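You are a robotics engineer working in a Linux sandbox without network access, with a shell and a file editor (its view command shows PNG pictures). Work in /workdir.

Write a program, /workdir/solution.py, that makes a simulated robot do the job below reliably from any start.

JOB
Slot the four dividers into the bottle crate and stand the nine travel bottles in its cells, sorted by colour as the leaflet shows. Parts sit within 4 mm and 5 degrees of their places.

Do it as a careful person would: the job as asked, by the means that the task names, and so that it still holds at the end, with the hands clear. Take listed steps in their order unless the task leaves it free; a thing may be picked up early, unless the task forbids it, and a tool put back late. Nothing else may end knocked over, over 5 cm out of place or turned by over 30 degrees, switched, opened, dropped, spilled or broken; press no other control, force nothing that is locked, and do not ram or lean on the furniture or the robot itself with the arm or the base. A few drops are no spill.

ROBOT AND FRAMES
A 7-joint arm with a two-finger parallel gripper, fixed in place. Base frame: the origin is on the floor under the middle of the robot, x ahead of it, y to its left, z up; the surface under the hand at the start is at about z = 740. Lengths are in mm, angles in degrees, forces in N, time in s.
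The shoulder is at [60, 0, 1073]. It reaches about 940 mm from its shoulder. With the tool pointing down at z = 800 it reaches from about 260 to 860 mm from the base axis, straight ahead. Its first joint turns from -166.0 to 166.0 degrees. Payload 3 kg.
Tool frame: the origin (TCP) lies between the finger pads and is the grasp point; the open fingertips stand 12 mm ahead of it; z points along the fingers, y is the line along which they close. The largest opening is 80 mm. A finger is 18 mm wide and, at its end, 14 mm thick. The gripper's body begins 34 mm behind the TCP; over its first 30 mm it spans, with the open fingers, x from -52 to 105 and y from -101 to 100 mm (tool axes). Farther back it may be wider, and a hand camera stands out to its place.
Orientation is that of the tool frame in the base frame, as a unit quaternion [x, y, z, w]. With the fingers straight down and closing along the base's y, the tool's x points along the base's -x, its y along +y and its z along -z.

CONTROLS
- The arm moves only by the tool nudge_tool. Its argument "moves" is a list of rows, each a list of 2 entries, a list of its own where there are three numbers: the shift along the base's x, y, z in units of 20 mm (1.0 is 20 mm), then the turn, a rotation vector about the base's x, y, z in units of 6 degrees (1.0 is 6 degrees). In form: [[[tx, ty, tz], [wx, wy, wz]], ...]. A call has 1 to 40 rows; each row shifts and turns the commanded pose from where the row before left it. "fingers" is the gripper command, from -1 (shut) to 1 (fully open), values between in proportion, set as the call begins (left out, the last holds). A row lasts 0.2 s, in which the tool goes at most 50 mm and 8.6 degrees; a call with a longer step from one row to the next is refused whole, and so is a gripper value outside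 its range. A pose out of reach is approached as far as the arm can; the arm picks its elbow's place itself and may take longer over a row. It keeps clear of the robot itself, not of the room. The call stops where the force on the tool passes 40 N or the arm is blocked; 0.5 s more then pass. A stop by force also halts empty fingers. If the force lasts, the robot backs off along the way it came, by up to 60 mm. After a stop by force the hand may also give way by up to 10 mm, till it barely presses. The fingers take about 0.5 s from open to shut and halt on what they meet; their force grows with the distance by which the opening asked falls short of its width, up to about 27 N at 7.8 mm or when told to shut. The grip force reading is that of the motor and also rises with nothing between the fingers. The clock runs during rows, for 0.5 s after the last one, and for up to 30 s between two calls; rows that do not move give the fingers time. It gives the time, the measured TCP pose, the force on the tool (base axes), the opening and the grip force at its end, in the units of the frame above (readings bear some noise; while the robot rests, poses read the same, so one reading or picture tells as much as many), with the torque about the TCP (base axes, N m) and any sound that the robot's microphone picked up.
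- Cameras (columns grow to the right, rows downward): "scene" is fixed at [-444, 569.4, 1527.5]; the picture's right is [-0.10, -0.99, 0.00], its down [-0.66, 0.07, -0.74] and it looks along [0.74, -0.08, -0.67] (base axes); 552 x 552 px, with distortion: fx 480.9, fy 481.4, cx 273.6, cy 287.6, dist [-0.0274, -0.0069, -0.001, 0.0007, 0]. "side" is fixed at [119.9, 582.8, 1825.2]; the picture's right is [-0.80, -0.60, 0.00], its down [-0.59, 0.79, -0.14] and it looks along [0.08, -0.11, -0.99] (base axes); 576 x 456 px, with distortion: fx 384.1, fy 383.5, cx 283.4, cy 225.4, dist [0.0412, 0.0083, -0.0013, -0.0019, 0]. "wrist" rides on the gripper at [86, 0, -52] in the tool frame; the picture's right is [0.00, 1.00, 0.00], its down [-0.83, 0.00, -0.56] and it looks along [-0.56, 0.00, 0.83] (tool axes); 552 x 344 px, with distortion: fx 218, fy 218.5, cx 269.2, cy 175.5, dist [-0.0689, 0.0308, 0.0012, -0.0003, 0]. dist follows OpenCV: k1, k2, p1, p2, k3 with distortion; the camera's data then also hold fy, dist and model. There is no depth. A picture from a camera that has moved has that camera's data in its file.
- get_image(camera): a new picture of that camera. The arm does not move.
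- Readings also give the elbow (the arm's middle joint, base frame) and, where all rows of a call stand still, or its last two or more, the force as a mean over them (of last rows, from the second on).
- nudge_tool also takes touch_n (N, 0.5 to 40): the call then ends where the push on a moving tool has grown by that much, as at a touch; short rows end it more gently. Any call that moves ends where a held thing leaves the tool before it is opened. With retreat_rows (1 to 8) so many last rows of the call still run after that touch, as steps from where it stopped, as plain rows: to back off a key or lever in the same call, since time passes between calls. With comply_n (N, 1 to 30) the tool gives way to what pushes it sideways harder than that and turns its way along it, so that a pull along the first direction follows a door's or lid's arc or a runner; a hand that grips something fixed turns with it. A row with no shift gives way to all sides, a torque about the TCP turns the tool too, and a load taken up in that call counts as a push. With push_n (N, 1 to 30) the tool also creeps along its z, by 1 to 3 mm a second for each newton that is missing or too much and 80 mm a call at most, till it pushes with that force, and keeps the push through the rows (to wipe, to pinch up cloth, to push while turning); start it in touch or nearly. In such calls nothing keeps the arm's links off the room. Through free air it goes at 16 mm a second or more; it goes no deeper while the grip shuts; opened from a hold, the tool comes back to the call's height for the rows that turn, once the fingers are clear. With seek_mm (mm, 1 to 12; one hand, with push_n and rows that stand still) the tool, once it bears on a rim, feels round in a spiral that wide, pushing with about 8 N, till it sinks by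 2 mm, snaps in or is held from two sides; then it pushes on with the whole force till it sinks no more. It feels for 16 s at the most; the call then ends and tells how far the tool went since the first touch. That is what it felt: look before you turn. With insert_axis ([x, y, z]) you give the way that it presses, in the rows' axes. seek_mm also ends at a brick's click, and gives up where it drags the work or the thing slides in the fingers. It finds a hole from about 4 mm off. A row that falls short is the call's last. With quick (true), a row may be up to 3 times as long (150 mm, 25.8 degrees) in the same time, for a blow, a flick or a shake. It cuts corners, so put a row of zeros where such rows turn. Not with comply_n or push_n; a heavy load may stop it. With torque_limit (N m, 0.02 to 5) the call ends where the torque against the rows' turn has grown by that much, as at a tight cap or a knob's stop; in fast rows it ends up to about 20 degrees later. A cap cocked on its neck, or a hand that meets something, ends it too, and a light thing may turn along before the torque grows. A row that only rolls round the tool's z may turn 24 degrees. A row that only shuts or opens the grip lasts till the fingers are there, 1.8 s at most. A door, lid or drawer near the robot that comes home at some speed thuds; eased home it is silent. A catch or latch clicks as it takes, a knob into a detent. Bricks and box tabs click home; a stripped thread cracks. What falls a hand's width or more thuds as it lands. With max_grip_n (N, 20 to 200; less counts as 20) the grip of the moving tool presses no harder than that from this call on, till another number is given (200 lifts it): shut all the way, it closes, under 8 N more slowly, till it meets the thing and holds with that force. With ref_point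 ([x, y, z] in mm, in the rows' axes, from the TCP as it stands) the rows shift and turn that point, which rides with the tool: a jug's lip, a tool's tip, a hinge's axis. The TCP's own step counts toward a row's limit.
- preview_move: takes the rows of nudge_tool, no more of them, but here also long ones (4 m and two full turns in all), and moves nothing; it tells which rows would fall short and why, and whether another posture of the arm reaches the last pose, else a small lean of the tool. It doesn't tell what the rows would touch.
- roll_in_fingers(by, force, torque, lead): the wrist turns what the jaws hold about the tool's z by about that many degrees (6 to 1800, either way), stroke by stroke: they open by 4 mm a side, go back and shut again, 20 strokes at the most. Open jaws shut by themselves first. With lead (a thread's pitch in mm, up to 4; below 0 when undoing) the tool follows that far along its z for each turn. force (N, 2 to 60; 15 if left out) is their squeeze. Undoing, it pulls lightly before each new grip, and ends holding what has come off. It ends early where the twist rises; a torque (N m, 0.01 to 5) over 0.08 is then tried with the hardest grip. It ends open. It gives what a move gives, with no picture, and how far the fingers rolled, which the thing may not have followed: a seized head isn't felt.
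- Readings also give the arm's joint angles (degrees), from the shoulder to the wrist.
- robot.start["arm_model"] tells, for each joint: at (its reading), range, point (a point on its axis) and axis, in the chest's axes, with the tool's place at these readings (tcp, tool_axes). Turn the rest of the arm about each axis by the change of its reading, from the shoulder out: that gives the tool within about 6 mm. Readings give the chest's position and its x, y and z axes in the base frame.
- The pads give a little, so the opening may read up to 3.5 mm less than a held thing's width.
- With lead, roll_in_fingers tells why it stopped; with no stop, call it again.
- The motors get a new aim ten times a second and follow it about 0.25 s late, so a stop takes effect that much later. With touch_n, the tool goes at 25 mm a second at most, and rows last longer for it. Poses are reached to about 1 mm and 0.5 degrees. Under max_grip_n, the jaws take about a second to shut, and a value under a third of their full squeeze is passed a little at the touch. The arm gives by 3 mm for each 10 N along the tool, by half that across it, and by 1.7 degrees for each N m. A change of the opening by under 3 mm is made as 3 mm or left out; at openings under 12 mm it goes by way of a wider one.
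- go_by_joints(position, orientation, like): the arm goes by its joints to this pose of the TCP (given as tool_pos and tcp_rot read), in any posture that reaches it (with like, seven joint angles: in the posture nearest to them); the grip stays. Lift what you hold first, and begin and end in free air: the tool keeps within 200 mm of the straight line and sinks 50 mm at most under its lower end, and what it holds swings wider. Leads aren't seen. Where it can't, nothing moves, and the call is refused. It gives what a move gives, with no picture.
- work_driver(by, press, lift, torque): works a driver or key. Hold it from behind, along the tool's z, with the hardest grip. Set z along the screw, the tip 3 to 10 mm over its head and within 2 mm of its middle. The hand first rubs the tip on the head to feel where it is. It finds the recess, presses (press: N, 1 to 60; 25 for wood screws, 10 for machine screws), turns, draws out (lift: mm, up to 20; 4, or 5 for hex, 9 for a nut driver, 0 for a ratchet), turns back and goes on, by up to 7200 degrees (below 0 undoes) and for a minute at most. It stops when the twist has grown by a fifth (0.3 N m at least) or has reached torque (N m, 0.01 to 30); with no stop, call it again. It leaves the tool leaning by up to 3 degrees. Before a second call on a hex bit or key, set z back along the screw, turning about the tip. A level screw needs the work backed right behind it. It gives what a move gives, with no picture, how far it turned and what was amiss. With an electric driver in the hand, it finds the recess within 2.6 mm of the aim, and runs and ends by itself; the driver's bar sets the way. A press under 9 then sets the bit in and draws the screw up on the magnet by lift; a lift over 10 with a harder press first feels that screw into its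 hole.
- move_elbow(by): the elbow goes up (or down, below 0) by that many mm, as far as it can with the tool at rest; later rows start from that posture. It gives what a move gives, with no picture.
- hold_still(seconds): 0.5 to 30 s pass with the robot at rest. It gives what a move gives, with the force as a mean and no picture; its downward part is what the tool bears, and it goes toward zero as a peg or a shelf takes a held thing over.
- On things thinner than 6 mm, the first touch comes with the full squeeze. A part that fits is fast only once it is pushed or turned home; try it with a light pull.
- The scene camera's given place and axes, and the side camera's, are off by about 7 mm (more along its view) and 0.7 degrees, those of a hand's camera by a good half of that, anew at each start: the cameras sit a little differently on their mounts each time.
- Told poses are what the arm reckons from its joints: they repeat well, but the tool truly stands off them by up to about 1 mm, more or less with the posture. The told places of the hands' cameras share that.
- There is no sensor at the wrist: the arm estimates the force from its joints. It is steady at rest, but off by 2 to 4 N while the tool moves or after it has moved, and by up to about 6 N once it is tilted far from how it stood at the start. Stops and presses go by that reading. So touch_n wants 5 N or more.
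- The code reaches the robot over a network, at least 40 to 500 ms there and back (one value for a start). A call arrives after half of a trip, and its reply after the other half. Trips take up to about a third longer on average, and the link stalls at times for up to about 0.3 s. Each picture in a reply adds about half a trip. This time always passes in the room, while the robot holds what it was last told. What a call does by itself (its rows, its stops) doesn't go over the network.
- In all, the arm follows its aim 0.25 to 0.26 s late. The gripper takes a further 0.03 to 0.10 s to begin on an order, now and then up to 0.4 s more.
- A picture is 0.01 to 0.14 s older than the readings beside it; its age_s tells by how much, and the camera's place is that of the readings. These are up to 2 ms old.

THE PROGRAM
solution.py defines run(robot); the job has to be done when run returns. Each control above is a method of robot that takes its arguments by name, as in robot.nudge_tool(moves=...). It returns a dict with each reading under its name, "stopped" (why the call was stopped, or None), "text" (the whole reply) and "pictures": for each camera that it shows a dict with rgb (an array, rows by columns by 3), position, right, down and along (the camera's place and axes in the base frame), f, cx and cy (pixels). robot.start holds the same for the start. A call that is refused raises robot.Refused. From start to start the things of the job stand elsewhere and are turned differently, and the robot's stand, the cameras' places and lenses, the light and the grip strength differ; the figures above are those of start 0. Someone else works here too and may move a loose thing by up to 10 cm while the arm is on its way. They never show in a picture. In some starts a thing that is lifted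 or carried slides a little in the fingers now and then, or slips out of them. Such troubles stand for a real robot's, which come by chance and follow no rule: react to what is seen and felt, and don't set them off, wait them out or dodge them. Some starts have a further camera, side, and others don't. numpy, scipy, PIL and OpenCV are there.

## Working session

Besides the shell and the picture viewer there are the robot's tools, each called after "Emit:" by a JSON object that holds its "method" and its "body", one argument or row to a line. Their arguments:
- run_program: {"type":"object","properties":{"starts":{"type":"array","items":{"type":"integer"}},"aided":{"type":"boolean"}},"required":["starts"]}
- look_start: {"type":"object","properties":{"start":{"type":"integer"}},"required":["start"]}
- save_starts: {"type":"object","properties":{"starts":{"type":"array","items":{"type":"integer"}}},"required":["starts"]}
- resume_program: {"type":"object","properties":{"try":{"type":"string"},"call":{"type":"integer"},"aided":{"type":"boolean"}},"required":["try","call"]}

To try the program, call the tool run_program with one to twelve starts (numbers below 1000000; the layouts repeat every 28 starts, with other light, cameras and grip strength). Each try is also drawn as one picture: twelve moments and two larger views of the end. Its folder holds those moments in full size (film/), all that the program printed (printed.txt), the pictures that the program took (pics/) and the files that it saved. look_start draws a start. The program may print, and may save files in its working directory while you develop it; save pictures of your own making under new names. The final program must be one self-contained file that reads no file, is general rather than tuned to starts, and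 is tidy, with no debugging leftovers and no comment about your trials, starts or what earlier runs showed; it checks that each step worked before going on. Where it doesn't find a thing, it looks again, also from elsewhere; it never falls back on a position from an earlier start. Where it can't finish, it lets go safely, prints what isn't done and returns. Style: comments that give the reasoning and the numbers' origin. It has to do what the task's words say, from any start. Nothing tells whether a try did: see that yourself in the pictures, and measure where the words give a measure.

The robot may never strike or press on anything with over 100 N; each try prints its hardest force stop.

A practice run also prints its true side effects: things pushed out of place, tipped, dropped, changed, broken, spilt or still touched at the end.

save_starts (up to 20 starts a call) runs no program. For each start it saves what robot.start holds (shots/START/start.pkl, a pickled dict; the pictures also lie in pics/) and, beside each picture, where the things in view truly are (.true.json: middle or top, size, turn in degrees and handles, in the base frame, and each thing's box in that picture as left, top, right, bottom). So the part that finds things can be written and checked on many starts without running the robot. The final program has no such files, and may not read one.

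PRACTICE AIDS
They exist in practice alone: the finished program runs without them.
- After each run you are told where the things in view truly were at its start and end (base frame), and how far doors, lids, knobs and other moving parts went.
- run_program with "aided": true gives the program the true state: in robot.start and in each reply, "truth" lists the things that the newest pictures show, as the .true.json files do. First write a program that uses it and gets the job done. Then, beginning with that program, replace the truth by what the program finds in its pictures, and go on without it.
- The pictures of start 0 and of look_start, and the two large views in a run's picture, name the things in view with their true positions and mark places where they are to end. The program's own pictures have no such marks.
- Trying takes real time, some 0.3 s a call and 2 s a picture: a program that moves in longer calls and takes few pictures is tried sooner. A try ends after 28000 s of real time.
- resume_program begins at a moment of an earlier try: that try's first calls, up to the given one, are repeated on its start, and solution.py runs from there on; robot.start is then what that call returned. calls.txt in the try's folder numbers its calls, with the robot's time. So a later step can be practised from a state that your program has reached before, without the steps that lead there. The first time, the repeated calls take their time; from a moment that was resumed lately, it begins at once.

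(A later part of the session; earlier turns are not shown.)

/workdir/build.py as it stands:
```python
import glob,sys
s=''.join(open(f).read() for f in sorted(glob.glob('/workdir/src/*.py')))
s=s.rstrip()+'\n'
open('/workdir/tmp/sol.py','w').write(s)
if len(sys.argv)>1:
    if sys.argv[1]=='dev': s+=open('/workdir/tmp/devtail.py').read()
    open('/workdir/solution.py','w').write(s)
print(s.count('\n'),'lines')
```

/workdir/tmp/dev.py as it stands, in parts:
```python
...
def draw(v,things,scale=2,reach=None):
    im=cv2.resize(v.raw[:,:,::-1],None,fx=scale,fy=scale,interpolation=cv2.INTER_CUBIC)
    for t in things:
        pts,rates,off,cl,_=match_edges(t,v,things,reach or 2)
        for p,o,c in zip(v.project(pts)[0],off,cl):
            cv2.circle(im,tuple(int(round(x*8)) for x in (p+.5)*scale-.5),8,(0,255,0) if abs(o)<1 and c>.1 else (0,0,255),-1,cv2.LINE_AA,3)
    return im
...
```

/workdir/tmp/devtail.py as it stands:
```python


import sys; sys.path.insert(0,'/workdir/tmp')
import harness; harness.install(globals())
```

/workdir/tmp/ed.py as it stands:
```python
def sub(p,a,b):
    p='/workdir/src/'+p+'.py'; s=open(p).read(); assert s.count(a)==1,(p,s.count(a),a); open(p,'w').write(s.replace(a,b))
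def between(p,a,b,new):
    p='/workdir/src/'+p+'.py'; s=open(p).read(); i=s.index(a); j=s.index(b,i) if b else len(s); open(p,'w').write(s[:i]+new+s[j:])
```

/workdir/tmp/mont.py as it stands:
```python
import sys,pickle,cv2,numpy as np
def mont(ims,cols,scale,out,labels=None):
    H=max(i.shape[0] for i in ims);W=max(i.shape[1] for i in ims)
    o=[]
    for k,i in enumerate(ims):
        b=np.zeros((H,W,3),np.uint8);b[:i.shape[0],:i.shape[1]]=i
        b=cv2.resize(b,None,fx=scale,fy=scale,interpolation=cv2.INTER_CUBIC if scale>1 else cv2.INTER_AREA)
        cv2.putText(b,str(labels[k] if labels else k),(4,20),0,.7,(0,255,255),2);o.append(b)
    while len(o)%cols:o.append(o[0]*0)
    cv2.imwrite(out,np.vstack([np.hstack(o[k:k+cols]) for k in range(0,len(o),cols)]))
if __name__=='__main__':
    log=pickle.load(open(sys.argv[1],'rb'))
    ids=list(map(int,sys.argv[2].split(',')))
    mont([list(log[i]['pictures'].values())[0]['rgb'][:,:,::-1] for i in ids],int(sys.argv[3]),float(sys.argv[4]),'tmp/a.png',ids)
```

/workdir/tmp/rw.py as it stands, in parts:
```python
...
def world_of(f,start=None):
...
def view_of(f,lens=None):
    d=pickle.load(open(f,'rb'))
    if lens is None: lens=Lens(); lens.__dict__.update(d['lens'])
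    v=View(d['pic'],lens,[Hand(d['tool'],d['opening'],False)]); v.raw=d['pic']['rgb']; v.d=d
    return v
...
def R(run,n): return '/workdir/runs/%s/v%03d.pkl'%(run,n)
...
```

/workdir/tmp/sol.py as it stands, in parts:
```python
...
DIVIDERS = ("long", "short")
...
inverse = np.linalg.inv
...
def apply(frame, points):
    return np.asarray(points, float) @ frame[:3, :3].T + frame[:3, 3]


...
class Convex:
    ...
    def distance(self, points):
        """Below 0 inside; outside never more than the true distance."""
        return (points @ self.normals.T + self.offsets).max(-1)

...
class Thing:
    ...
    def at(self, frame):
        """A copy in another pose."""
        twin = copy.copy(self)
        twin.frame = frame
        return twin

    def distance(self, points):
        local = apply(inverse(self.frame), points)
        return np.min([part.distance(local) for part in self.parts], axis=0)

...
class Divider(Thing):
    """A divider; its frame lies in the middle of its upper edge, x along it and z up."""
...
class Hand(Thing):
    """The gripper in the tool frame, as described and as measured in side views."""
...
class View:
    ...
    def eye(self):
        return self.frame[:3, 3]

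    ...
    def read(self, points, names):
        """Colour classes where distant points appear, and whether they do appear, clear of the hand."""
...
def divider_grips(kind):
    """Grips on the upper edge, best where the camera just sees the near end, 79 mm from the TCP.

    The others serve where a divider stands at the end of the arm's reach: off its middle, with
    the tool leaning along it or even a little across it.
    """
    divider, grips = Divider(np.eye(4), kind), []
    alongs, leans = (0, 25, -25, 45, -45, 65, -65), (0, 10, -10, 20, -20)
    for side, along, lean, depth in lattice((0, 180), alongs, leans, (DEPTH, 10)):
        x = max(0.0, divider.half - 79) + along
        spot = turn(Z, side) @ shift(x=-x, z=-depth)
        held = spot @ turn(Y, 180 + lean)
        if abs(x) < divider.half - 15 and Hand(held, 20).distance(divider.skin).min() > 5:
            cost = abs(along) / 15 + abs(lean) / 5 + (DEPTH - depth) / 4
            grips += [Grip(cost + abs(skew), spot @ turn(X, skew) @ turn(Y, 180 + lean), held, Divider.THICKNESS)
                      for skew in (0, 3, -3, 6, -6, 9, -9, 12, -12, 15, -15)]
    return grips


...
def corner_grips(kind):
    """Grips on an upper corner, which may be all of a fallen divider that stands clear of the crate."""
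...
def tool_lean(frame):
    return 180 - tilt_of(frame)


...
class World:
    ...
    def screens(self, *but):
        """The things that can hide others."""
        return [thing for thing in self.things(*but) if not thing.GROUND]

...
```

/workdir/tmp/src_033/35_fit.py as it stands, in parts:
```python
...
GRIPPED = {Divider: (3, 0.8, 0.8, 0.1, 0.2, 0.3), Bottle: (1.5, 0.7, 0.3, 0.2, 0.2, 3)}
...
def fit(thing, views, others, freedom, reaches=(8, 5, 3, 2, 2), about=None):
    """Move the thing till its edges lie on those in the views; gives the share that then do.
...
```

```bash
cd /workdir && sed -n 1,75p runs/039_start25/trace.txt | grep -v "crate@" | cut -c1-210; grep -m3 -A9 "MOVE ('long'" runs/032_start501/trace.txt | grep "MOVE\|held" | cut -c1-200
```

```text
  85    0 c0 survey from v0
 154  291 c50 surveyed to v18 {} [18. 40. 62. 84.] table 740.6 boards 2 True [('pink', 91), ('long', 91)]
 162  291 c50 MOVE ('long', 1) long [300. 449. 777.] tilt 90 grip [ 87.  15. -35.] w 70 open 80 lean 7/8 -> None [466. 562. 877.] tilt 89 d1
 166  305 c54    fit v18 1.00 d [-0.1 -0.1 -0.4 -0.  -0.1  0. ] long@[327.1 472.5 777.3] tilt90.5 err[-1.4  1.8 -1.7] yaw-0.4 ttilt91
 166  305 c54    fit v18 1.00 d [-0.1 -0.1 -0.  -0.  -0.   0. ] long@[327.1 472.5 777.2] tilt90.5 err[-1.4  1.7 -1.7] yaw-0.4 ttilt91
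 170  314 c57    fit v19 0.97 d [ 0.5 -0.2  0.5  0.2  0.  -0.3] long@[327.1 471.7 777.4] tilt90.7 err[-0.9  1.6 -1.2] yaw-0.4 ttilt91
 170  314 c57    fit v19 0.97 d [-0.2 -0.3  0.1  0.1 -0.  -0. ] long@[326.9 471.8 777.1] tilt90.8 err[-1.1  1.4 -1.1] yaw-0.4 ttilt91
 173  319 c60    ! nudge_tool stopped in row 1: TOUCH [] [379.3, 409.8, 808.2] [1.1, -1.5, 2.6] [-0.06, 0.05, -0.36] 80.1
 175  322 c62    grip 68.9 [0.7 1.  8.4]
 176  324 c63    shortcut 9
 187  339 c74    fit v22 0.87 d [-0.2  0.6  0.9 -0.1  0.  -0.2] long@[495.3 545.4 875.6] tilt89.9 err[-1.4  1.6  0.5] yaw0.0 ttilt90
 193  339 c74 MOVE ('long', 1) long [159. 848. 819.] tilt 0 grip [-15.   0. -22.] w 3 open 27 lean 17/10 -> ('long', 1) [336. 507. 820.] tilt 0 d0
 196  349 c77    fit v23 0.84 d [ 2.3 -4.4 -0.  -0.6 -0.   0.9] long@[158.7 853.7 783.6] tilt0.6 err[ 2.  -4.3  0.5] yaw0.9 ttilt0
 196  349 c77    fit v23 0.83 d [ 0.2  0.   0.  -0.1  0.  -0. ] long@[158.5 853.8 783.6] tilt0.6 err[ 2.2 -4.3  0.5] yaw0.9 ttilt0
 200  359 c80    fit v24 0.83 d [-0.6  3.1  0.1 -0.1 -0.  -1.1] long@[158.1 850.4 783.7] tilt0.1 err[ 1.4 -0.9  0.7] yaw-0.2 ttilt0
 200  359 c80    fit v24 0.93 d [ 0.   0.   0.1 -0.  -0.   0. ] long@[158.1 850.4 783.7] tilt0.1 err[ 1.4 -0.9  0.7] yaw-0.2 ttilt0
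 203  365 c83    grip 2.8 [-1.1 -3.9  5.3]
 210  371 c87    held v25 0.92/23 d [ 8.1 -0.6 -7.8  0.   7.8 -0.1] long@[ 345.   498.5 1048.4] tilt7.6 err[-11.7  -1.   -0.2] yaw0.3 ttilt0
 220  382 c91    held v26 0.97/1 d [-0.1  0.  -0.  -0.  -0.  -0.1] long@[336.4 506.8 835.5] tilt0.0 err[-11.1  -0.9  -1.5] yaw-0.0 ttilt7
 222  383 c93    held v27 1.00/1 d [-0.1  0.1 -0.  -0.   0.   0.1] long@[336.5 506.3 835.7] tilt0.1 err[-10.8  -1.2  -0.4] yaw-0.1 ttilt7
 224  386 c94    ! nudge_tool stopped in row 2: TOUCH [] [340.7, 502.1, 823.1] [0.9, 1.9, 0.3] [-0.2, -0.05, -0.41] 2.5
 224  386 c95    held v28 0.92/1 d [-0.1  0.2 -0.  -0.  -0.  -0. ] long@[337.2 506.  811.9] tilt0.1 err[-11.5  -1.6  -2.1] yaw-0.1 ttilt13
 227  388 c98    held v29 0.90/1 d [-0.1 -0.2 -0.  -0.  -0.  -0. ] long@[336.7 508.  836.6] tilt0.1 err[-11.1  -1.2  -2.4] yaw-0.3 ttilt13
 228  390 c100    held v30 0.94/1 d [-0.   0.4 -0.  -0.  -0.  -0.2] long@[336.5 508.3 835.5] tilt0.2 err[-11.4  -0.5  -2.5] yaw0.2 ttilt13
 230  391 c102    held v31 0.97/1 d [-0.  -0.2  0.   0.   0.   0.1] long@[337.1 507.2 835.6] tilt0.1 err[-10.5  -0.9  -1.5] yaw-0.1 ttilt13
 232  392 c104    held v32 0.95/1 d [-0.1 -0.2  0.  -0.  -0.  -0. ] long@[336.2 508.3 835.4] tilt0.2 err[-10.5  -1.1  -1.6] yaw-0.1 ttilt13
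 234  395 c105    ! nudge_tool stopped in row 2: TOUCH [] [341.5, 503.2, 815.7] [1.7, 0.2, 1.5] [-0.24, -0.1, -0.22] 2.5
 234  395 c106    held v33 0.83/1 d [-0.2  0.3 -0.  -0.   0.   0.1] long@[337.6 507.5 804.8] tilt0.7 err[-11.4  -0.7  -3.1] yaw-0.1 ttilt16
 237  397 c109    held v34 0.97/1 d [-0.  -0.1 -0.  -0.  -0.  -0.1] long@[336.  507.6 836.5] tilt0.1 err[-10.9  -0.4  -2.5] yaw0.1 ttilt15
 238  398 c111    held v35 0.94/1 d [ 0.1 -0.2 -0.   0.   0.   0.1] long@[335.  507.2 835.2] tilt0.1 err[-11.1  -1.6  -2.8] yaw-0.0 ttilt15
 240  401 c112    ! nudge_tool stopped in row 2: TOUCH [] [338.9, 503.0, 815.3] [0.8, -0.8, 1.8] [-0.08, 0.08, -0.47] 2.5
 242  401 c113    held v36 0.85/55 d [-0.2  0.4 -0.  -0.  -0.   0.1] long@[334.8 507.2 804.4] tilt0.1 err[-10.4  -0.8  -2.6] yaw-0.2 ttilt16
 245  404 c116    held v37 0.95/1 d [ 0.  -0.6  0.   0.  -0.  -0.1] long@[337.6 506.2 835.3] tilt0.3 err[-10.9  -1.2  -2.7] yaw0.4 ttilt15
 247  406 c118    held v38 0.97/1 d [-0.1  0.1 -0.  -0.  -0.  -0.1] long@[336.8 506.7 836.3] tilt0.3 err[-11.4  -1.1  -2.6] yaw-0.1 ttilt16
 249  407 c120    held v39 0.97/1 d [-0.3  0.6 -0.  -0.  -0.   0. ] long@[336.4 505.8 834.8] tilt0.4 err[-11.   -0.8  -3.3] yaw-0.2 ttilt15
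 250  409 c122    held v40 0.98/1 d [-0.  -0.3  0.   0.  -0.  -0. ] long@[336.8 506.2 836.6] tilt0.2 err[-10.3  -0.7  -2.3] yaw0.9 ttilt16
 252  411 c123    ! nudge_tool stopped in row 2: TOUCH [] [340.5, 501.6, 815.3] [0.9, 1.4, 2.4] [-0.59, 0.12, -0.44] 2.5
 254  411 c124    held v41 0.79/76 d [-0.4  0.3 -0.   0.   0.   0.3] long@[335.9 506.3 804.7] tilt0.3 err[-10.3  -0.9  -2.3] yaw0.5 ttilt16
 258  415 c127    held v42 0.91/1 d [ 0.3 -0.5  0.  -0.  -0.  -0.2] long@[337.2 506.4 835.6] tilt0.3 err[-10.5  -1.2  -2.4] yaw-0.3 ttilt15
  90   62 c45 MOVE ('long', 1) teal [596. 501. 758.] tilt 87 grip [0. 0. 0.] w 52 open 69 lean 13/14 -> None [580. 500. 756.] tilt 89 d1
 123  128 c69 MOVE ('long', 1) teal [580. 497. 754.] tilt 91 grip [0. 5. 2.] w 52 open 70 lean 16/14 -> None [580. 500. 756.] tilt 89 d1
 141  173 c89 MOVE ('long', 1) teal [580. 499. 754.] tilt 91 grip [ 0.  6. 51.] w 52 open 61 lean 46/45 -> None [500. 540. 807.] tilt 0 d1
 169  223 c109 MOVE ('long', 1) long [174. 776. 817.] tilt 0 grip [-15.   0. -22.] w 3 open 21 lean 0/0 -> ('long', 1) [336. 504. 819.] tilt 0 d0
```

```bash
cd /workdir && grep -h -A7 "MOVE ('long.*long.*tilt 0 .*lean [1-9]" runs/0[23]*/trace.txt | grep "MOVE\|held" | cut -c1-190 | tail -50; cd tmp; cat > a53.py <<'E'
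from rw import *
ims=[];L=[]
for run,n in (('039_start25',25),('039_start25',26)):
    w,d=world_of(R(run,n)); v=view_of(R(run,n)); p=Divider(d['held'][2],'long')
    q=p.at(p.frame); s=fit(q,[v],w.screens(),GRIPPED[Divider],(8,5,3,2),about=d['tool'])
    print(s,(inverse(p.frame)@q.frame)[:3,3]); ims.append(draw(v,[q],2)); L.append(str(n))
mont(ims,1,1,'a.png',L)
E
python3 a53.py; grep -n "GRIPPED\|SLID" ../src/35_fit.py
```

```text
 174  270 c176 MOVE ('long', 1) long [645. 612. 818.] tilt 0 grip [-40.   0. -22.] w 3 open 21 lean 10/9 -> ('long', 1) [545. 219. 819.] tilt 0 d0
 188  311 c190    held v72 0.94/1 d [-0.3 -0.8 -0.1 -0.   0.  -0. ] long@[ 544.9  220.3 1046.4] tilt0.3 err[-0.7  0.1 -0.6] yaw0.1 ttilt0
 148  209 c103 MOVE ('long', -1) long [ 91. 825. 818.] tilt 0 grip [-15.   0. -22.] w 3 open 21 lean 9/9 -> ('long', -1) [237. 477. 820.] tilt 0 d0
 151  214 c106 MOVE ('long', -1) long [ 88. 829. 818.] tilt 0 grip [-40.   0. -22.] w 3 open 21 lean 3/0 -> ('long', -1) [237. 477. 820.] tilt 0 d0
 167  242 c119    held v37 0.94/1 d [-0.   0.7  0.1 -0.   0.   0.2] long@[ 237.2  475.9 1046.5] tilt0.2 err[-0.9  0.7 -0.5] yaw-0.3 ttilt0
 222  405 c163 MOVE ('long', -1) long [184. 820. 818.] tilt 0 grip [-60.   0. -22.] w 3 open 21 lean 3/0 -> ('long', -1) [342. 441. 819.] tilt 0 d0
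 235  443 c176    held v55 0.96/1 d [ 0.7 -1.   0.2 -0.  -0.   0.1] long@[ 341.4  441.4 1047.1] tilt0.1 err[ 0.  -0.9  0.1] yaw-0.2 ttilt0
 110  142 c82 MOVE ('long', -1) long [183. 814. 818.] tilt 0 grip [-40.   0. -22.] w 3 open 21 lean 6/0 -> ('long', -1) [343. 442. 819.] tilt 0 d0
 114  150 c85 MOVE ('long', -1) long [182. 822. 818.] tilt 0 grip [-15.   0. -22.] w 3 open 21 lean 8/0 -> ('long', -1) [343. 442. 819.] tilt 0 d0
 127  181 c98    held v32 0.91/1 d [ 0.6  0.4 -0.4 -0.   0.1  0.6] long@[ 342.4  443.3 1046.4] tilt0.2 err[ 0.1  0.5 -0.6] yaw-0.2 ttilt0
  99  131 c76 MOVE ('long', -1) long [648. 613. 817.] tilt 0 grip [-40.   0. -22.] w 3 open 21 lean 10/9 -> ('long', -1) [505. 220. 818.] tilt 0 d0
 110  162 c89    held v28 0.89/1 d [-0.4 -1.2 -0.2 -0.1  0.   0.1] long@[ 506.4  220.2 1046.2] tilt0.2 err[-0.8 -0.4 -0.8] yaw-0.4 ttilt0
 153  203 c125 MOVE ('long', -1) long [646. 612. 817.] tilt 0 grip [-40.   0. -22.] w 3 open 21 lean 10/9 -> ('long', -1) [505. 220. 819.] tilt 0 d0
 178  297 c145 MOVE ('long', 1) long [195. 843. 817.] tilt 0 grip [-40.   0. -22.] w 3 open 21 lean 9/10 -> ('long', 1) [337. 577. 819.] tilt 0 d0
 193  337 c159    held v48 0.99/1 d [ 0.2 -0.9  0.2 -0.  -0.   0.1] long@[ 337.3  577.6 1046.1] tilt0.2 err[ 0.2 -0.7 -0.9] yaw0.0 ttilt0
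 131  246 c124 MOVE ('long', -1) long [181. 819. 818.] tilt 0 grip [-60.   0. -22.] w 3 open 21 lean 3/0 -> ('long', -1) [342. 441. 819.] tilt 0 d0
 145  280 c137    held v37 0.97/1 d [-0.1 -1.2  0.2 -0.  -0.   0.1] long@[ 341.   439.8 1046.8] tilt0.1 err[ 0.2 -1.6 -0.2] yaw-0.1 ttilt0
 158  296 c140 MOVE ('long', -1) long [159. 847. 818.] tilt 0 grip [-40.   0. -22.] w 3 open 21 lean 15/10 -> ('long', -1) [308. 477. 820.] tilt 0 d0
 172  308 c143 NOMOVE ('long', -1)
 196  351 c168 MOVE ('long', -1) long [159. 846. 818.] tilt 0 grip [-60.   0. -22.] w 3 open 21 lean 11/0 -> ('long', -1) [308. 477. 820.] tilt 0 d0
 207  367 c172 MOVE ('long', -1) long [159. 854. 818.] tilt 0 grip [-60.   0. -10.] w 3 open 21 lean 23/20 -> ('long', -1) [308. 477. 820.] tilt 0 d0
 221  402 c185    held v57 0.92/1 d [-1.   0.6 -0.4 -0.   0.  -0.1] long@[ 306.7  475.9 1034.1] tilt0.3 err[ 0.1  0.2 -0.9] yaw0.0 ttilt0
 147  253 c145 MOVE ('long', -1) long [192. 842. 818.] tilt 0 grip [-40.   0. -22.] w 3 open 21 lean 9/10 -> ('long', -1) [307. 549. 820.] tilt 0 d0
 163  286 c159    held v50 0.96/1 d [-0.4  0.1  0.2  0.  -0.   0. ] long@[ 306.7  549.4 1047.2] tilt0.2 err[1.2 0.6 0.2] yaw-0.0 ttilt0
 178  305 c163 MOVE ('long', -1) long [182. 822. 817.] tilt 0 grip [-40.   0. -22.] w 3 open 21 lean 6/0 -> ('long', -1) [344. 443. 819.] tilt 0 d0
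 194  345 c177    held v56 0.94/1 d [-0.2  1.   0.2 -0.  -0.  -0.1] long@[ 344.4  444.  1045.7] tilt0.2 err[-0.4  1.  -0.3] yaw0.1 ttilt0
 185  261 c154 MOVE ('long', -1) long [161. 848. 818.] tilt 0 grip [-40.   0. -22.] w 3 open 21 lean 15/0 -> ('long', -1) [308. 477. 819.] tilt 0 d0
 200  299 c168    held v55 0.99/1 d [-0.3 -0.  -0.4 -0.   0.   0.4] long@[ 308.3  476.7 1044.1] tilt0.2 err[ 2.4 -0.  -3.9] yaw-0.2 ttilt1
 200  326 c160 MOVE ('long', -1) long [161. 845. 818.] tilt 0 grip [-60.   0. -22.] w 3 open 21 lean 12/0 -> ('long', -1) [309. 476. 819.] tilt 0 d0
 216  368 c174    held v57 0.99/1 d [ 2.5  0.   0.2 -0.   0.   0.1] long@[ 311.   473.9 1045. ] tilt0.1 err[-2.9  0.   7. ] yaw-0.4 ttilt4
  97  125 c84 MOVE ('long', 1) long [647. 613. 818.] tilt 0 grip [-15.   0. -22.] w 3 open 21 lean 13/10 -> ('long', 1) [545. 221. 819.] tilt 0 d0
 113  169 c98    held v33 0.97/1 d [-0.3  0.1 -0.6 -0.   0.1  0.2] long@[ 545.7  220.3 1046. ] tilt0.3 err[ 1.3  0.3 -1. ] yaw-0.4 ttilt0
 116  130 c83 MOVE ('long', -1) long [ 95. 827. 818.] tilt 0 grip [-40.   0. -22.] w 3 open 21 lean 9/9 -> ('long', -1) [237. 476. 820.] tilt 0 d0
 130  159 c97    held v31 0.80/76 d [ 0.6  0.9  0.  -0.   0.  -0.1] long@[ 236.   475.1 1046.6] tilt0.1 err[24.8  0.9 64.6] yaw-0.3 ttilt49
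 231  254 c142 MOVE ('long', -1) long [ 89. 828. 817.] tilt 0 grip [-40.   0. -22.] w 3 open 21 lean 3/0 -> ('long', -1) [236. 478. 818.] tilt 0 d0
 245  282 c156    held v43 0.96/1 d [ 0.1 -0.1 -0.2 -0.   0.   0.2] long@[ 236.3  478.4 1046.6] tilt0.0 err[ 0.8  0.2 -1.4] yaw-0.1 ttilt0
 213  291 c143 MOVE ('long', -1) long [160. 845. 817.] tilt 0 grip [-60.   0. -22.] w 3 open 21 lean 12/0 -> ('long', -1) [307. 476. 819.] tilt 0 d0
 233  324 c157    held v45 0.96/1 d [-0.5  1.6 -0.  -0.  -0.   0.2] long@[ 306.5  475.5 1045.7] tilt0.1 err[-0.   0.7 -1.3] yaw-0.4 ttilt1
 214  300 c162 MOVE ('long', 1) long [182. 822. 818.] tilt 0 grip [-40.   0. -22.] w 3 open 22 lean 10/10 -> ('long', 1) [372. 472. 820.] tilt 0 d0
 227  329 c175    held v49 1.00/1 d [-0.8 -0.9 -0.2  0.   0.  -0.1] long@[ 372.2  472.4 1047.8] tilt0.3 err[ 0.1 -0.4 -0.2] yaw0.3 ttilt0
 219  289 c152 MOVE ('long', 1) long [159. 848. 818.] tilt 0 grip [-15.   0. -22.] w 3 open 27 lean 17/9 -> ('long', 1) [336. 507. 820.] tilt 0 d0
 235  320 c165    held v49 0.83/8 d [ 0.3 -0.4 -0.7  0.   0.1  0.1] long@[ 337.2  507.  1044.4] tilt0.3 err[ 1.9 -0.9 -2.6] yaw-0.0 ttilt0
 193  339 c74 MOVE ('long', 1) long [159. 848. 819.] tilt 0 grip [-15.   0. -22.] w 3 open 27 lean 17/10 -> ('long', 1) [336. 507. 820.] tilt 0 d0
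 210  371 c87    held v25 0.92/23 d [ 8.1 -0.6 -7.8  0.   7.8 -0.1] long@[ 345.   498.5 1048.4] tilt7.6 err[-11.7  -1.   -0.2] yaw0.3 ttilt0
0.7053571428571429 [ 1.05 -0.41  0.79]
0.9672131147540983 [0.07 0.07 0.03]
6:SLIDING = (30, 30, 0.01, 0.001, 0.001, 20)
13:GRIPPED = {Divider: (3, 0.8, 0.8, 0.1, 0.2, 0.3), Bottle: (1.5, 0.7, 0.3, 0.2, 0.2, 3)}
14:SLID = {Divider: (4, 0.8, 3, 0.1, 2, 0.3), Bottle: (3, 0.7, 3, 0.5, 1, 3)}
```

View /workdir/tmp/a.png

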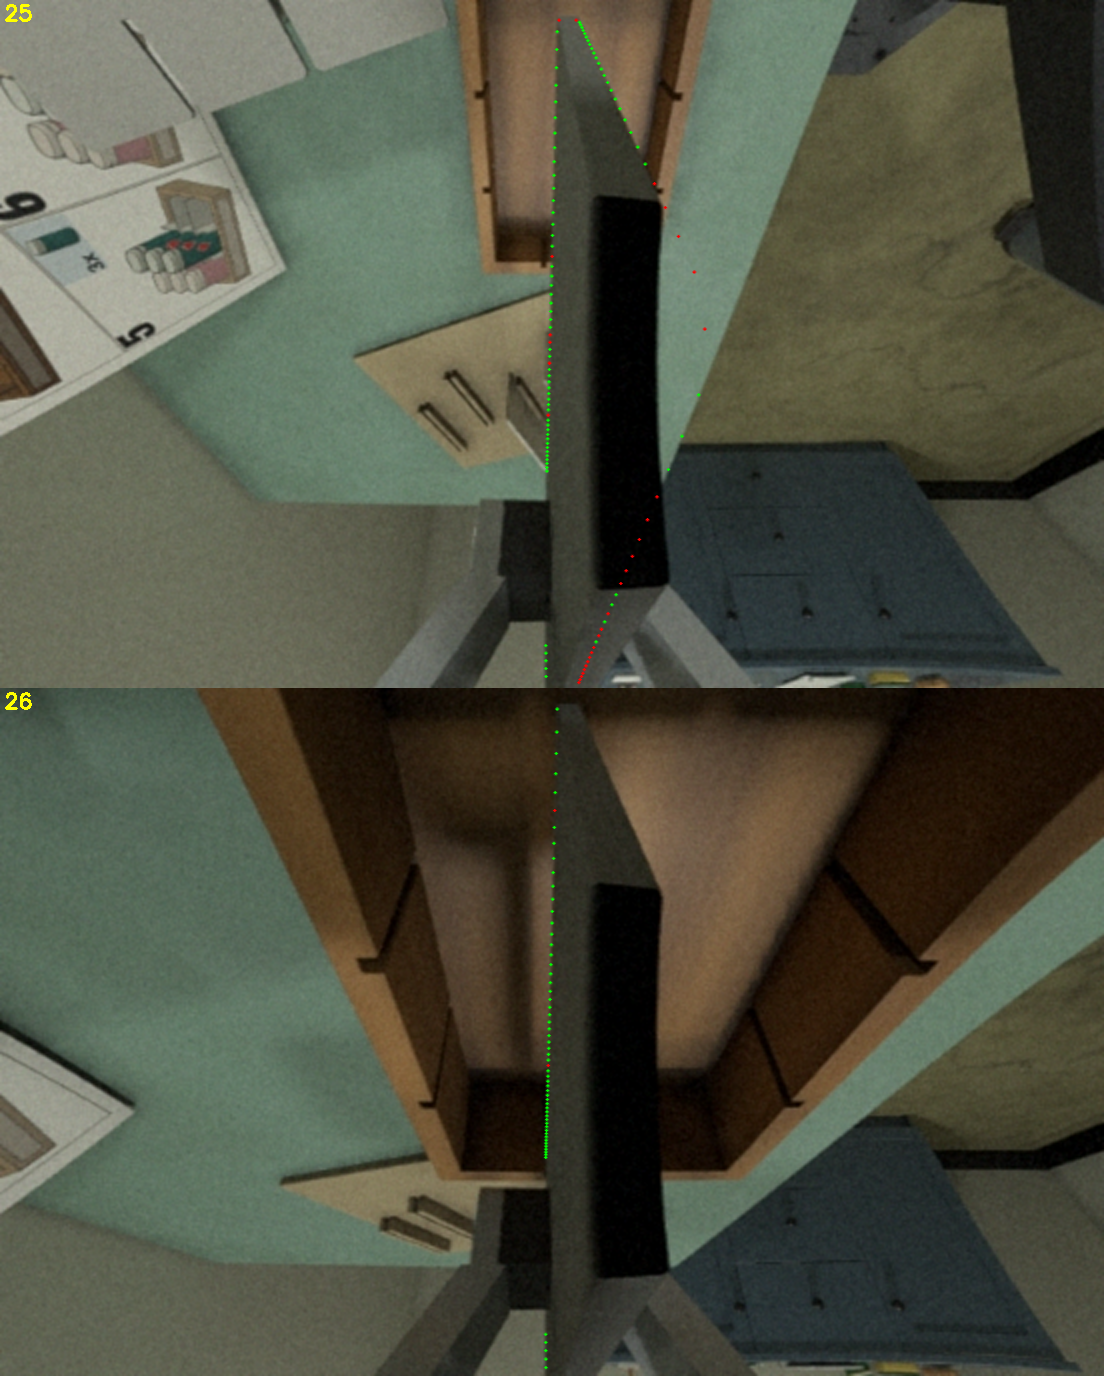

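```bash
cd /workdir && cat tmp/psim.py | head -50; cd tmp; cat > a54.py <<'E'
from dev import *
for kind in DIVIDERS:
    d=Divider(np.eye(4),kind); seen=set()
    for g in divider_grips(kind):
        c=float(d.distance(apply(g.held,Hand.CAMERA)))
        k=(kind,round(abs(g.held[0,3])),round(g.held[2,3]),round(tool_lean(g.held)),round(c))
        if c<31 and k not in seen: seen.add(k); print(k,round(g.cost,1))
    seen=set()
    for g in corner_grips(kind):
        c=float(d.distance(apply(g.held,Hand.CAMERA)))
        k=('corner',kind,round(abs(g.held[0,3])),round(g.held[2,3]),round(tool_lean(g.held)),round(c))
        if c<31 and k not in seen: seen.add(k); print(k)
E
python3 a54.py
```

```text
"""offline planning from a run's surveyed world"""
from rw import *
def sim(run,verbose=True):
    run,_,k=run.partition(':')
    tr=open('/workdir/runs/%s/trace.txt'%run).read(); n=int(tr.split('surveyed to v')[1].split()[0])
    w,d=world_of(R(run,int(k) if k else n)); st=pickle.load(open('/workdir/shots/%d/start.pkl'%(int(run.split('start')[1])%28),'rb'))
    K=Kinematics(st); P=Planner(K,w); out=[]
    for k in range(30):
        if not w.undone(): break
        t=time.time(); pl=w.undone()[0]; m=P.choose(pl)
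        if not m: out.append('NONE %s %.0fs'%(pl,time.time()-t)); break
        a=m.part.frame@m.grip.frame; b=m.goal.frame@m.grip.held
        sc='' if m.goal.place or not m.grip.width else ' sc' if P.room(m.part,tight=True).shortcut(m.part,m.grip,a,b) else ' high'
        drop=m.goal.drop
        if not m.goal.place: sc+=' in%d r%d'%(w.table.inset(m.goal.frame[None,:3,3])[0],np.hypot(m.goal.frame[0,3]-60,m.goal.frame[1,3]))
        out.append('%s%s[c%.1f w%d/%d z%d l%d/%d%s%s%s]'%(m.part.kind[0],m.goal.place[1] if m.goal.place else '*' if tilt_of(m.goal.frame)<8 else '_',m.cost%100 if m.cost<50 else m.cost-100,m.grip.width,m.opening,m.grip.frame[2,3],tool_lean(a),tool_lean(b),' d%d'%drop if drop and drop>2 else '',sc,' %.0fs'%(time.time()-t) if time.time()-t>3 else ''))
        w.remove(m.part); P.parked.discard(m.part); m.part.frame=m.goal.frame if not m.goal.place else w.crate.place(*m.goal.place); w.loose.append(m.part); w.settle(m.part)
        if not m.goal.place and m.part.stands: P.parked.add(m.part)
    print(run,' '.join(out))
if __name__=='__main__':
    for r in sys.argv[1:]: sim(r)
('long', 15, -22, 0, 30) 0.0
('long', 15, -22, 10, 22) 2.0
('long', 15, -10, 10, 30) 5.0
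('long', 15, -10, 20, 22) 7.0
('long', 10, -22, 0, 30) 1.7
('long', 10, -10, 10, 26) 6.7
('long', 30, -22, 0, 30) 3.0
('long', 30, -10, 10, 26) 8.0
('long', 50, -22, 0, 30) 4.3
('long', 50, -10, 10, 26) 9.3
('short', 25, -22, 0, 30) 1.7
('short', 25, -22, 10, 16) 3.7
('short', 25, -10, 10, 26) 6.7
('short', 45, -22, 0, 30) 3.0
('short', 45, -10, 10, 26) 8.0
```

```bash
cd /workdir && cat > tmp/e50.py <<'E'
from ed import *
sub('60_plan','''        if abs(x) < divider.half - 15 and Hand(held, 20).distance(divider.skin).min() > 5:
''','''        in_focus = divider.distance(apply(held, Hand.CAMERA)) > 25      # what is nearer to the lens is cut off
        if abs(x) < divider.half - 15 and in_focus and Hand(held, 20).distance(divider.skin).min() > 5:
''')
E
cd tmp && python3 e50.py && cd .. && python3 build.py && ls -d runs/0[23]*/ | wc -l && cd tmp && python3 - <<'E' > lay.txt
import glob,os
seen={}
for d in sorted(glob.glob('/workdir/runs/0[123]*')):
    if os.path.exists(d+'/trace.txt') and os.path.exists(d+'/v030.pkl') and 'surveyed to' in open(d+'/trace.txt').read() and d.split('/')[-1][:3] not in ('034','035','036','039'):
        seen[int(d.split('start')[1])%28]=d.split('/')[-1]
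print(' '.join(seen[k] for k in sorted(seen)))
E
cat lay.txt; (timeout 570 python3 psim.py $(cut -d' ' -f1-14 lay.txt) > o1.txt 2>&1 & timeout 570 python3 psim.py $(cut -d' ' -f15- lay.txt) > o2.txt 2>&1; wait); cat o1.txt o2.txt | python3 -c "
import sys,re
for l in sys.stdin:
    print(l.split()[0],len(re.findall(r'\[c',l)),' '.join(re.findall(r'[ls]-?\S*\[c(?:[1-9]|0\.[1-9])[^\]]*\]|NONE.*|Error.*',l)))"
```

```text
2494 lines
85
032_start476 024_start309 037_start2 032_start479 017_start284 029_start453 013_start6 037_start7 025_start344 032_start485 024_start290 032_start487 037_start12 024_start293 022_start322 022_start323 037_start16 025_start353 032_start494 023_start327 025_start356 037_start21 029_start470 020_start303 023_start332 037_start25 023_start334 029_start475
032_start476 15 l1[c0.1 w3/21 z-22 l0/0] l-1[c3.9 w3/21 z-22 l9/9] s1[c0.1 w3/21 z-22 l0/0] s-1[c0.1 w3/21 z-22 l0/0]
024_start309 17 l1[c0.1 w3/21 z-22 l0/0] l-1[c0.1 w3/21 z-22 l0/0] s1[c0.1 w3/21 z-22 l0/0] s-1[c0.1 w3/21 z-22 l0/0]
037_start2 14 l1[c0.1 w3/21 z-22 l0/0] l-1[c0.1 w3/21 z-22 l0/0] s1[c0.1 w3/21 z-22 l0/0] s-1[c0.1 w3/21 z-22 l0/0]
032_start479 15 l1[c0.1 w3/21 z-22 l0/0] l-1[c3.1 w3/21 z-22 l0/0] s1[c0.1 w3/21 z-22 l0/0] s-1[c0.1 w3/21 z-22 l0/0]
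017_start284 15 l1[c0.1 w3/21 z-22 l0/0] l-1[c0.1 w3/21 z-22 l0/0] s1[c0.1 w3/21 z-22 l0/0] s-1[c0.1 w3/21 z-22 l0/0]
029_start453 15 l1[c0.1 w3/21 z-22 l0/0] l-1[c0.1 w3/21 z-22 l0/0] s1[c0.1 w3/21 z-22 l0/0] s-1[c0.1 w3/21 z-22 l0/0]
013_start6 17 l1[c0.1 w3/21 z-22 l0/0] l-1[c0.1 w3/21 z-22 l0/0] s1[c0.1 w3/21 z-22 l0/0] s-1[c0.1 w3/21 z-22 l0/0]
037_start7 17 l1[c0.1 w3/21 z-22 l0/0] l-1[c0.1 w3/21 z-22 l0/0] s1[c0.1 w3/21 z-22 l0/0] s-1[c0.1 w3/21 z-22 l0/0]
025_start344 17 l1[c0.1 w3/21 z-22 l0/0] l-1[c0.1 w3/21 z-22 l0/0] s1[c0.1 w3/21 z-22 l0/0] s-1[c0.1 w3/21 z-22 l0/0]
032_start485 16 l1[c0.1 w3/21 z-22 l0/0] l-1[c4.7 w3/22 z-22 l3/0] s1[c0.1 w3/21 z-22 l0/0] s-1[c0.1 w3/21 z-22 l0/0]
024_start290 13 l1[c0.1 w3/21 z-22 l0/0] l-1[c0.1 w3/21 z-22 l0/0] s1[c0.1 w3/21 z-22 l0/0] s-1[c0.1 w3/21 z-22 l0/0]
032_start487 13 l1[c0.1 w3/21 z-22 l0/0] l-1[c0.1 w3/21 z-22 l0/0] s1[c0.1 w3/21 z-22 l0/0] s-1[c0.1 w3/21 z-22 l0/0]
037_start12 13 l1[c0.1 w3/21 z-22 l0/0] l-1[c0.1 w3/21 z-22 l0/0] s1[c0.1 w3/21 z-22 l0/0] s-1[c0.1 w3/21 z-22 l0/0]
024_start293 13 l1[c1.7 w3/21 z-22 l0/0] l-1[c0.1 w3/21 z-22 l0/0] s1[c0.1 w3/21 z-22 l0/0] s-1[c0.1 w3/21 z-22 l0/0]
022_start322 15 l1[c0.1 w3/21 z-22 l0/0] l-1[c0.1 w3/21 z-22 l0/0] s1[c0.1 w3/21 z-22 l0/0] s-1[c0.1 w3/21 z-22 l0/0]
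022_start323 17 l1[c0.1 w3/21 z-22 l0/0] l-1[c0.1 w3/21 z-22 l0/0] s1[c0.1 w3/21 z-22 l0/0] s-1[c0.1 w3/21 z-22 l0/0]
037_start16 20 l1[c1.7 w3/21 z-22 l0/0] l-1[c0.1 w3/21 z-22 l0/0] s1[c0.1 w3/21 z-22 l0/0] s-1[c0.1 w3/21 z-22 l0/0]
025_start353 15 l1[c0.1 w3/21 z-22 l0/0] l-1[c0.1 w3/21 z-22 l0/0] s1[c0.1 w3/21 z-22 l0/0] s-1[c0.1 w3/21 z-22 l0/0]
032_start494 17 l1[c0.1 w3/21 z-22 l0/0] l-1[c0.1 w3/21 z-22 l0/0] s1[c0.1 w3/21 z-22 l0/0] s-1[c0.1 w3/21 z-22 l0/0]
023_start327 15 l1[c0.1 w3/21 z-22 l0/0] l-1[c0.1 w3/21 z-22 l0/0] s1[c0.1 w3/21 z-22 l0/0] s-1[c0.1 w3/21 z-22 l0/0]
025_start356 16 l1[c0.1 w3/21 z-22 l0/0] l-1[c0.1 w3/21 z-22 l0/0] s1[c0.1 w3/21 z-22 l0/0] s-1[c0.1 w3/21 z-22 l0/0]
037_start21 15 l1[c0.1 w3/21 z-22 l0/0] l-1[c7.8 w3/23 z-22 l6/0] s1[c0.1 w3/21 z-22 l0/0] s-1[c0.1 w3/21 z-22 l0/0]
029_start470 15 l1[c0.1 w3/21 z-22 l0/0] l-1[c0.1 w3/21 z-22 l0/0] s1[c0.1 w3/21 z-22 l0/0] s-1[c0.1 w3/21 z-22 l0/0]
020_start303 13 l1[c0.1 w3/21 z-22 l0/0] l-1[c0.1 w3/21 z-22 l0/0] s1[c0.1 w3/21 z-22 l0/0] s-1[c0.1 w3/21 z-22 l0/0]
023_start332 13 l1[c0.1 w3/21 z-22 l0/0] l-1[c0.1 w3/21 z-22 l0/0] s1[c0.1 w3/21 z-22 l0/0] s-1[c0.1 w3/21 z-22 l0/0]
037_start25 17 l1[c0.1 w3/21 z-22 l0/0 5s] l-1[c16.9 w3/27 z-22 l15/0 5s] s1[c0.1 w3/21 z-22 l0/0] s-1[c0.1 w3/21 z-22 l0/0]
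023_start334 15 l1[c0.1 w3/21 z-22 l0/0] l-1[c7.8 w3/23 z-22 l6/0] s1[c3.1 w3/21 z-22 l0/0] s-1[c0.1 w3/21 z-22 l0/0]
029_start475 13 l1[c0.1 w3/21 z-22 l0/0] l-1[c6.9 w3/22 z-22 l10/10] s1[c0.1 w3/21 z-22 l0/0] s-1[c0.1 w3/21 z-22 l0/0]
```

```bash
cd /workdir && sed -n 1,24p runs/041_start16/trace.txt | cut -c1-210
```

```text
 485    0 c0 survey from v0
 553 1391 c50 surveyed to v18 {} [16. 38. 60. 82.] table 739.5 boards 2 True [('long', 15), ('pink', 90), ('orange', 91)]
 554 1391 c50 MOVE ('long', 1) long [268. 444. 840.] tilt 14 grip [-15.   0. -22.] w 3 open 21 lean 14/0 -> ('long', 1) [300. 471. 819.] tilt 0 d0
 557 1399 c54    fit v18 0.95 d [-0.8 -0.3 -0.2  0.1  0.1 -0.1] long@[274.5 437.5 806. ] tilt14.6 err[-0.  -0.7 -0. ] yaw-0.4 ttilt15
 557 1399 c54    fit v18 0.95 d [ 0.  -0.   0.   0.   0.1 -0. ] long@[274.5 437.5 806. ] tilt14.7 err[-0.  -0.7 -0. ] yaw-0.4 ttilt15
 560 1410 c57    fit v19 0.97 d [ 0.6  0.   0.1 -0.   0.1 -0. ] long@[274.1 437.9 805.9] tilt14.7 err[ 0.5 -0.7  0.1] yaw-0.4 ttilt15
 560 1410 c57    fit v19 1.00 d [ 0.1 -0.   0.1  0.   0.  -0. ] long@[274.1 437.9 806.1] tilt14.7 err[ 0.5 -0.7  0.2] yaw-0.4 ttilt15
 563 1417 c60    grip 2.6 [-0.7  0.9 -0.6]
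 569 1423 c64    held v20 0.99/1 d [ 0.3 -0.6 -0.   0.1 -0.   0.2] long@[ 300.6  471.6 1045.9] tilt0.3 err[ 0.7 -0.1 -1.1] yaw-0.4 ttilt0
 569 1423 c64    fit v20 1.00 d [-0.7 -0.2 -0.   0.  -0.  -0. ] crate@[284.8 457.4 766.5] tilt0.0 err[-1.8  0.1 -0.5] yaw-0.1 ttilt0
 569 1423 c64    fit v20 1.00 d [-0.7 -0.2 -0.   0.  -0.  -0. ] crate@[284.8 457.4 766.5] tilt0.0 err[-1.8  0.1 -0.5] yaw-0.1 ttilt0
 577 1435 c66    ! nudge_tool stopped in row 5: TOUCH [] [309.1, 461.0, 866.4] [0.6, 0.4, 0.8] [-0.06, 0.04, 0.29] 2.6
 577 1435 c66 PRINT Looking again: the long divider met something on its way down.
 577 1435 c66 survey from v21
 628 1478 c91 surveyed to v33 {} [16. 38. 60. 82.] table 739.5 boards 2 True [('pink', 90), ('orange', 91)]
 648 1507 c97    grip 2.6 [-0.8  1.1  1.3]
 657 1517 c101    held v34 0.97/1 d [-0.4  1.   0.1 -0.   0.1  0.3] long@[ 271.9  443.6 1046.5] tilt0.0 err[-1.2 -0.4  0.5] yaw-0.2 ttilt0
 657 1517 c101    fit v34 1.00 d [ 0.7 -1.  -0.  -0.   0.  -0.2] crate@[285.1 456.5 766.5] tilt0.0 err[-0.9 -0.3 -0.5] yaw-0.1 ttilt0
 657 1517 c101    fit v34 1.00 d [ 0.7 -1.  -0.  -0.   0.  -0.2] crate@[285.1 456.5 766.5] tilt0.0 err[-0.9 -0.3 -0.5] yaw-0.1 ttilt0
 667 1529 c105    held v35 0.98/1 d [-0.  -0.2 -0.1 -0.   0.1 -0. ] long@[270.3 441.5 834.3] tilt0.2 err[-0.8 -0.2 -0.8] yaw-0.1 ttilt0
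 667 1529 c105    fit v35 0.99 d [ 0.1  0.4 -0.  -0.  -0.  -0.1] crate@[285.5 456.7 766.5] tilt0.0 err[-0.8  0.1 -0.5] yaw-0.2 ttilt0
 667 1529 c105    fit v35 0.99 d [ 0.1  0.4 -0.  -0.  -0.  -0.1] crate@[285.5 456.7 766.5] tilt0.0 err[-0.8  0.1 -0.5] yaw-0.2 ttilt0
 669 1532 c107    held v36 1.00/1 d [-0.1  0.3 -0.   0.1  0.1  0.1] long@[271.9 442.7 834.9] tilt0.3 err[-0.6  0.4 -0.1] yaw-0.7 ttilt0
 669 1532 c107    fit v36 0.99 d [ 0.  0. -0. -0. -0.  0.] crate@[285.6 456.6 766.5] tilt0.0 err[-0.8  0.1 -0.5] yaw-0.1 ttilt0
```

```bash
cd /workdir && rm -f tmp/INJECT && python3 build.py dev && df -h /workdir | tail -1
```

```text
2498 lines
/dev/vda        252G   19G   63G  24% /
```

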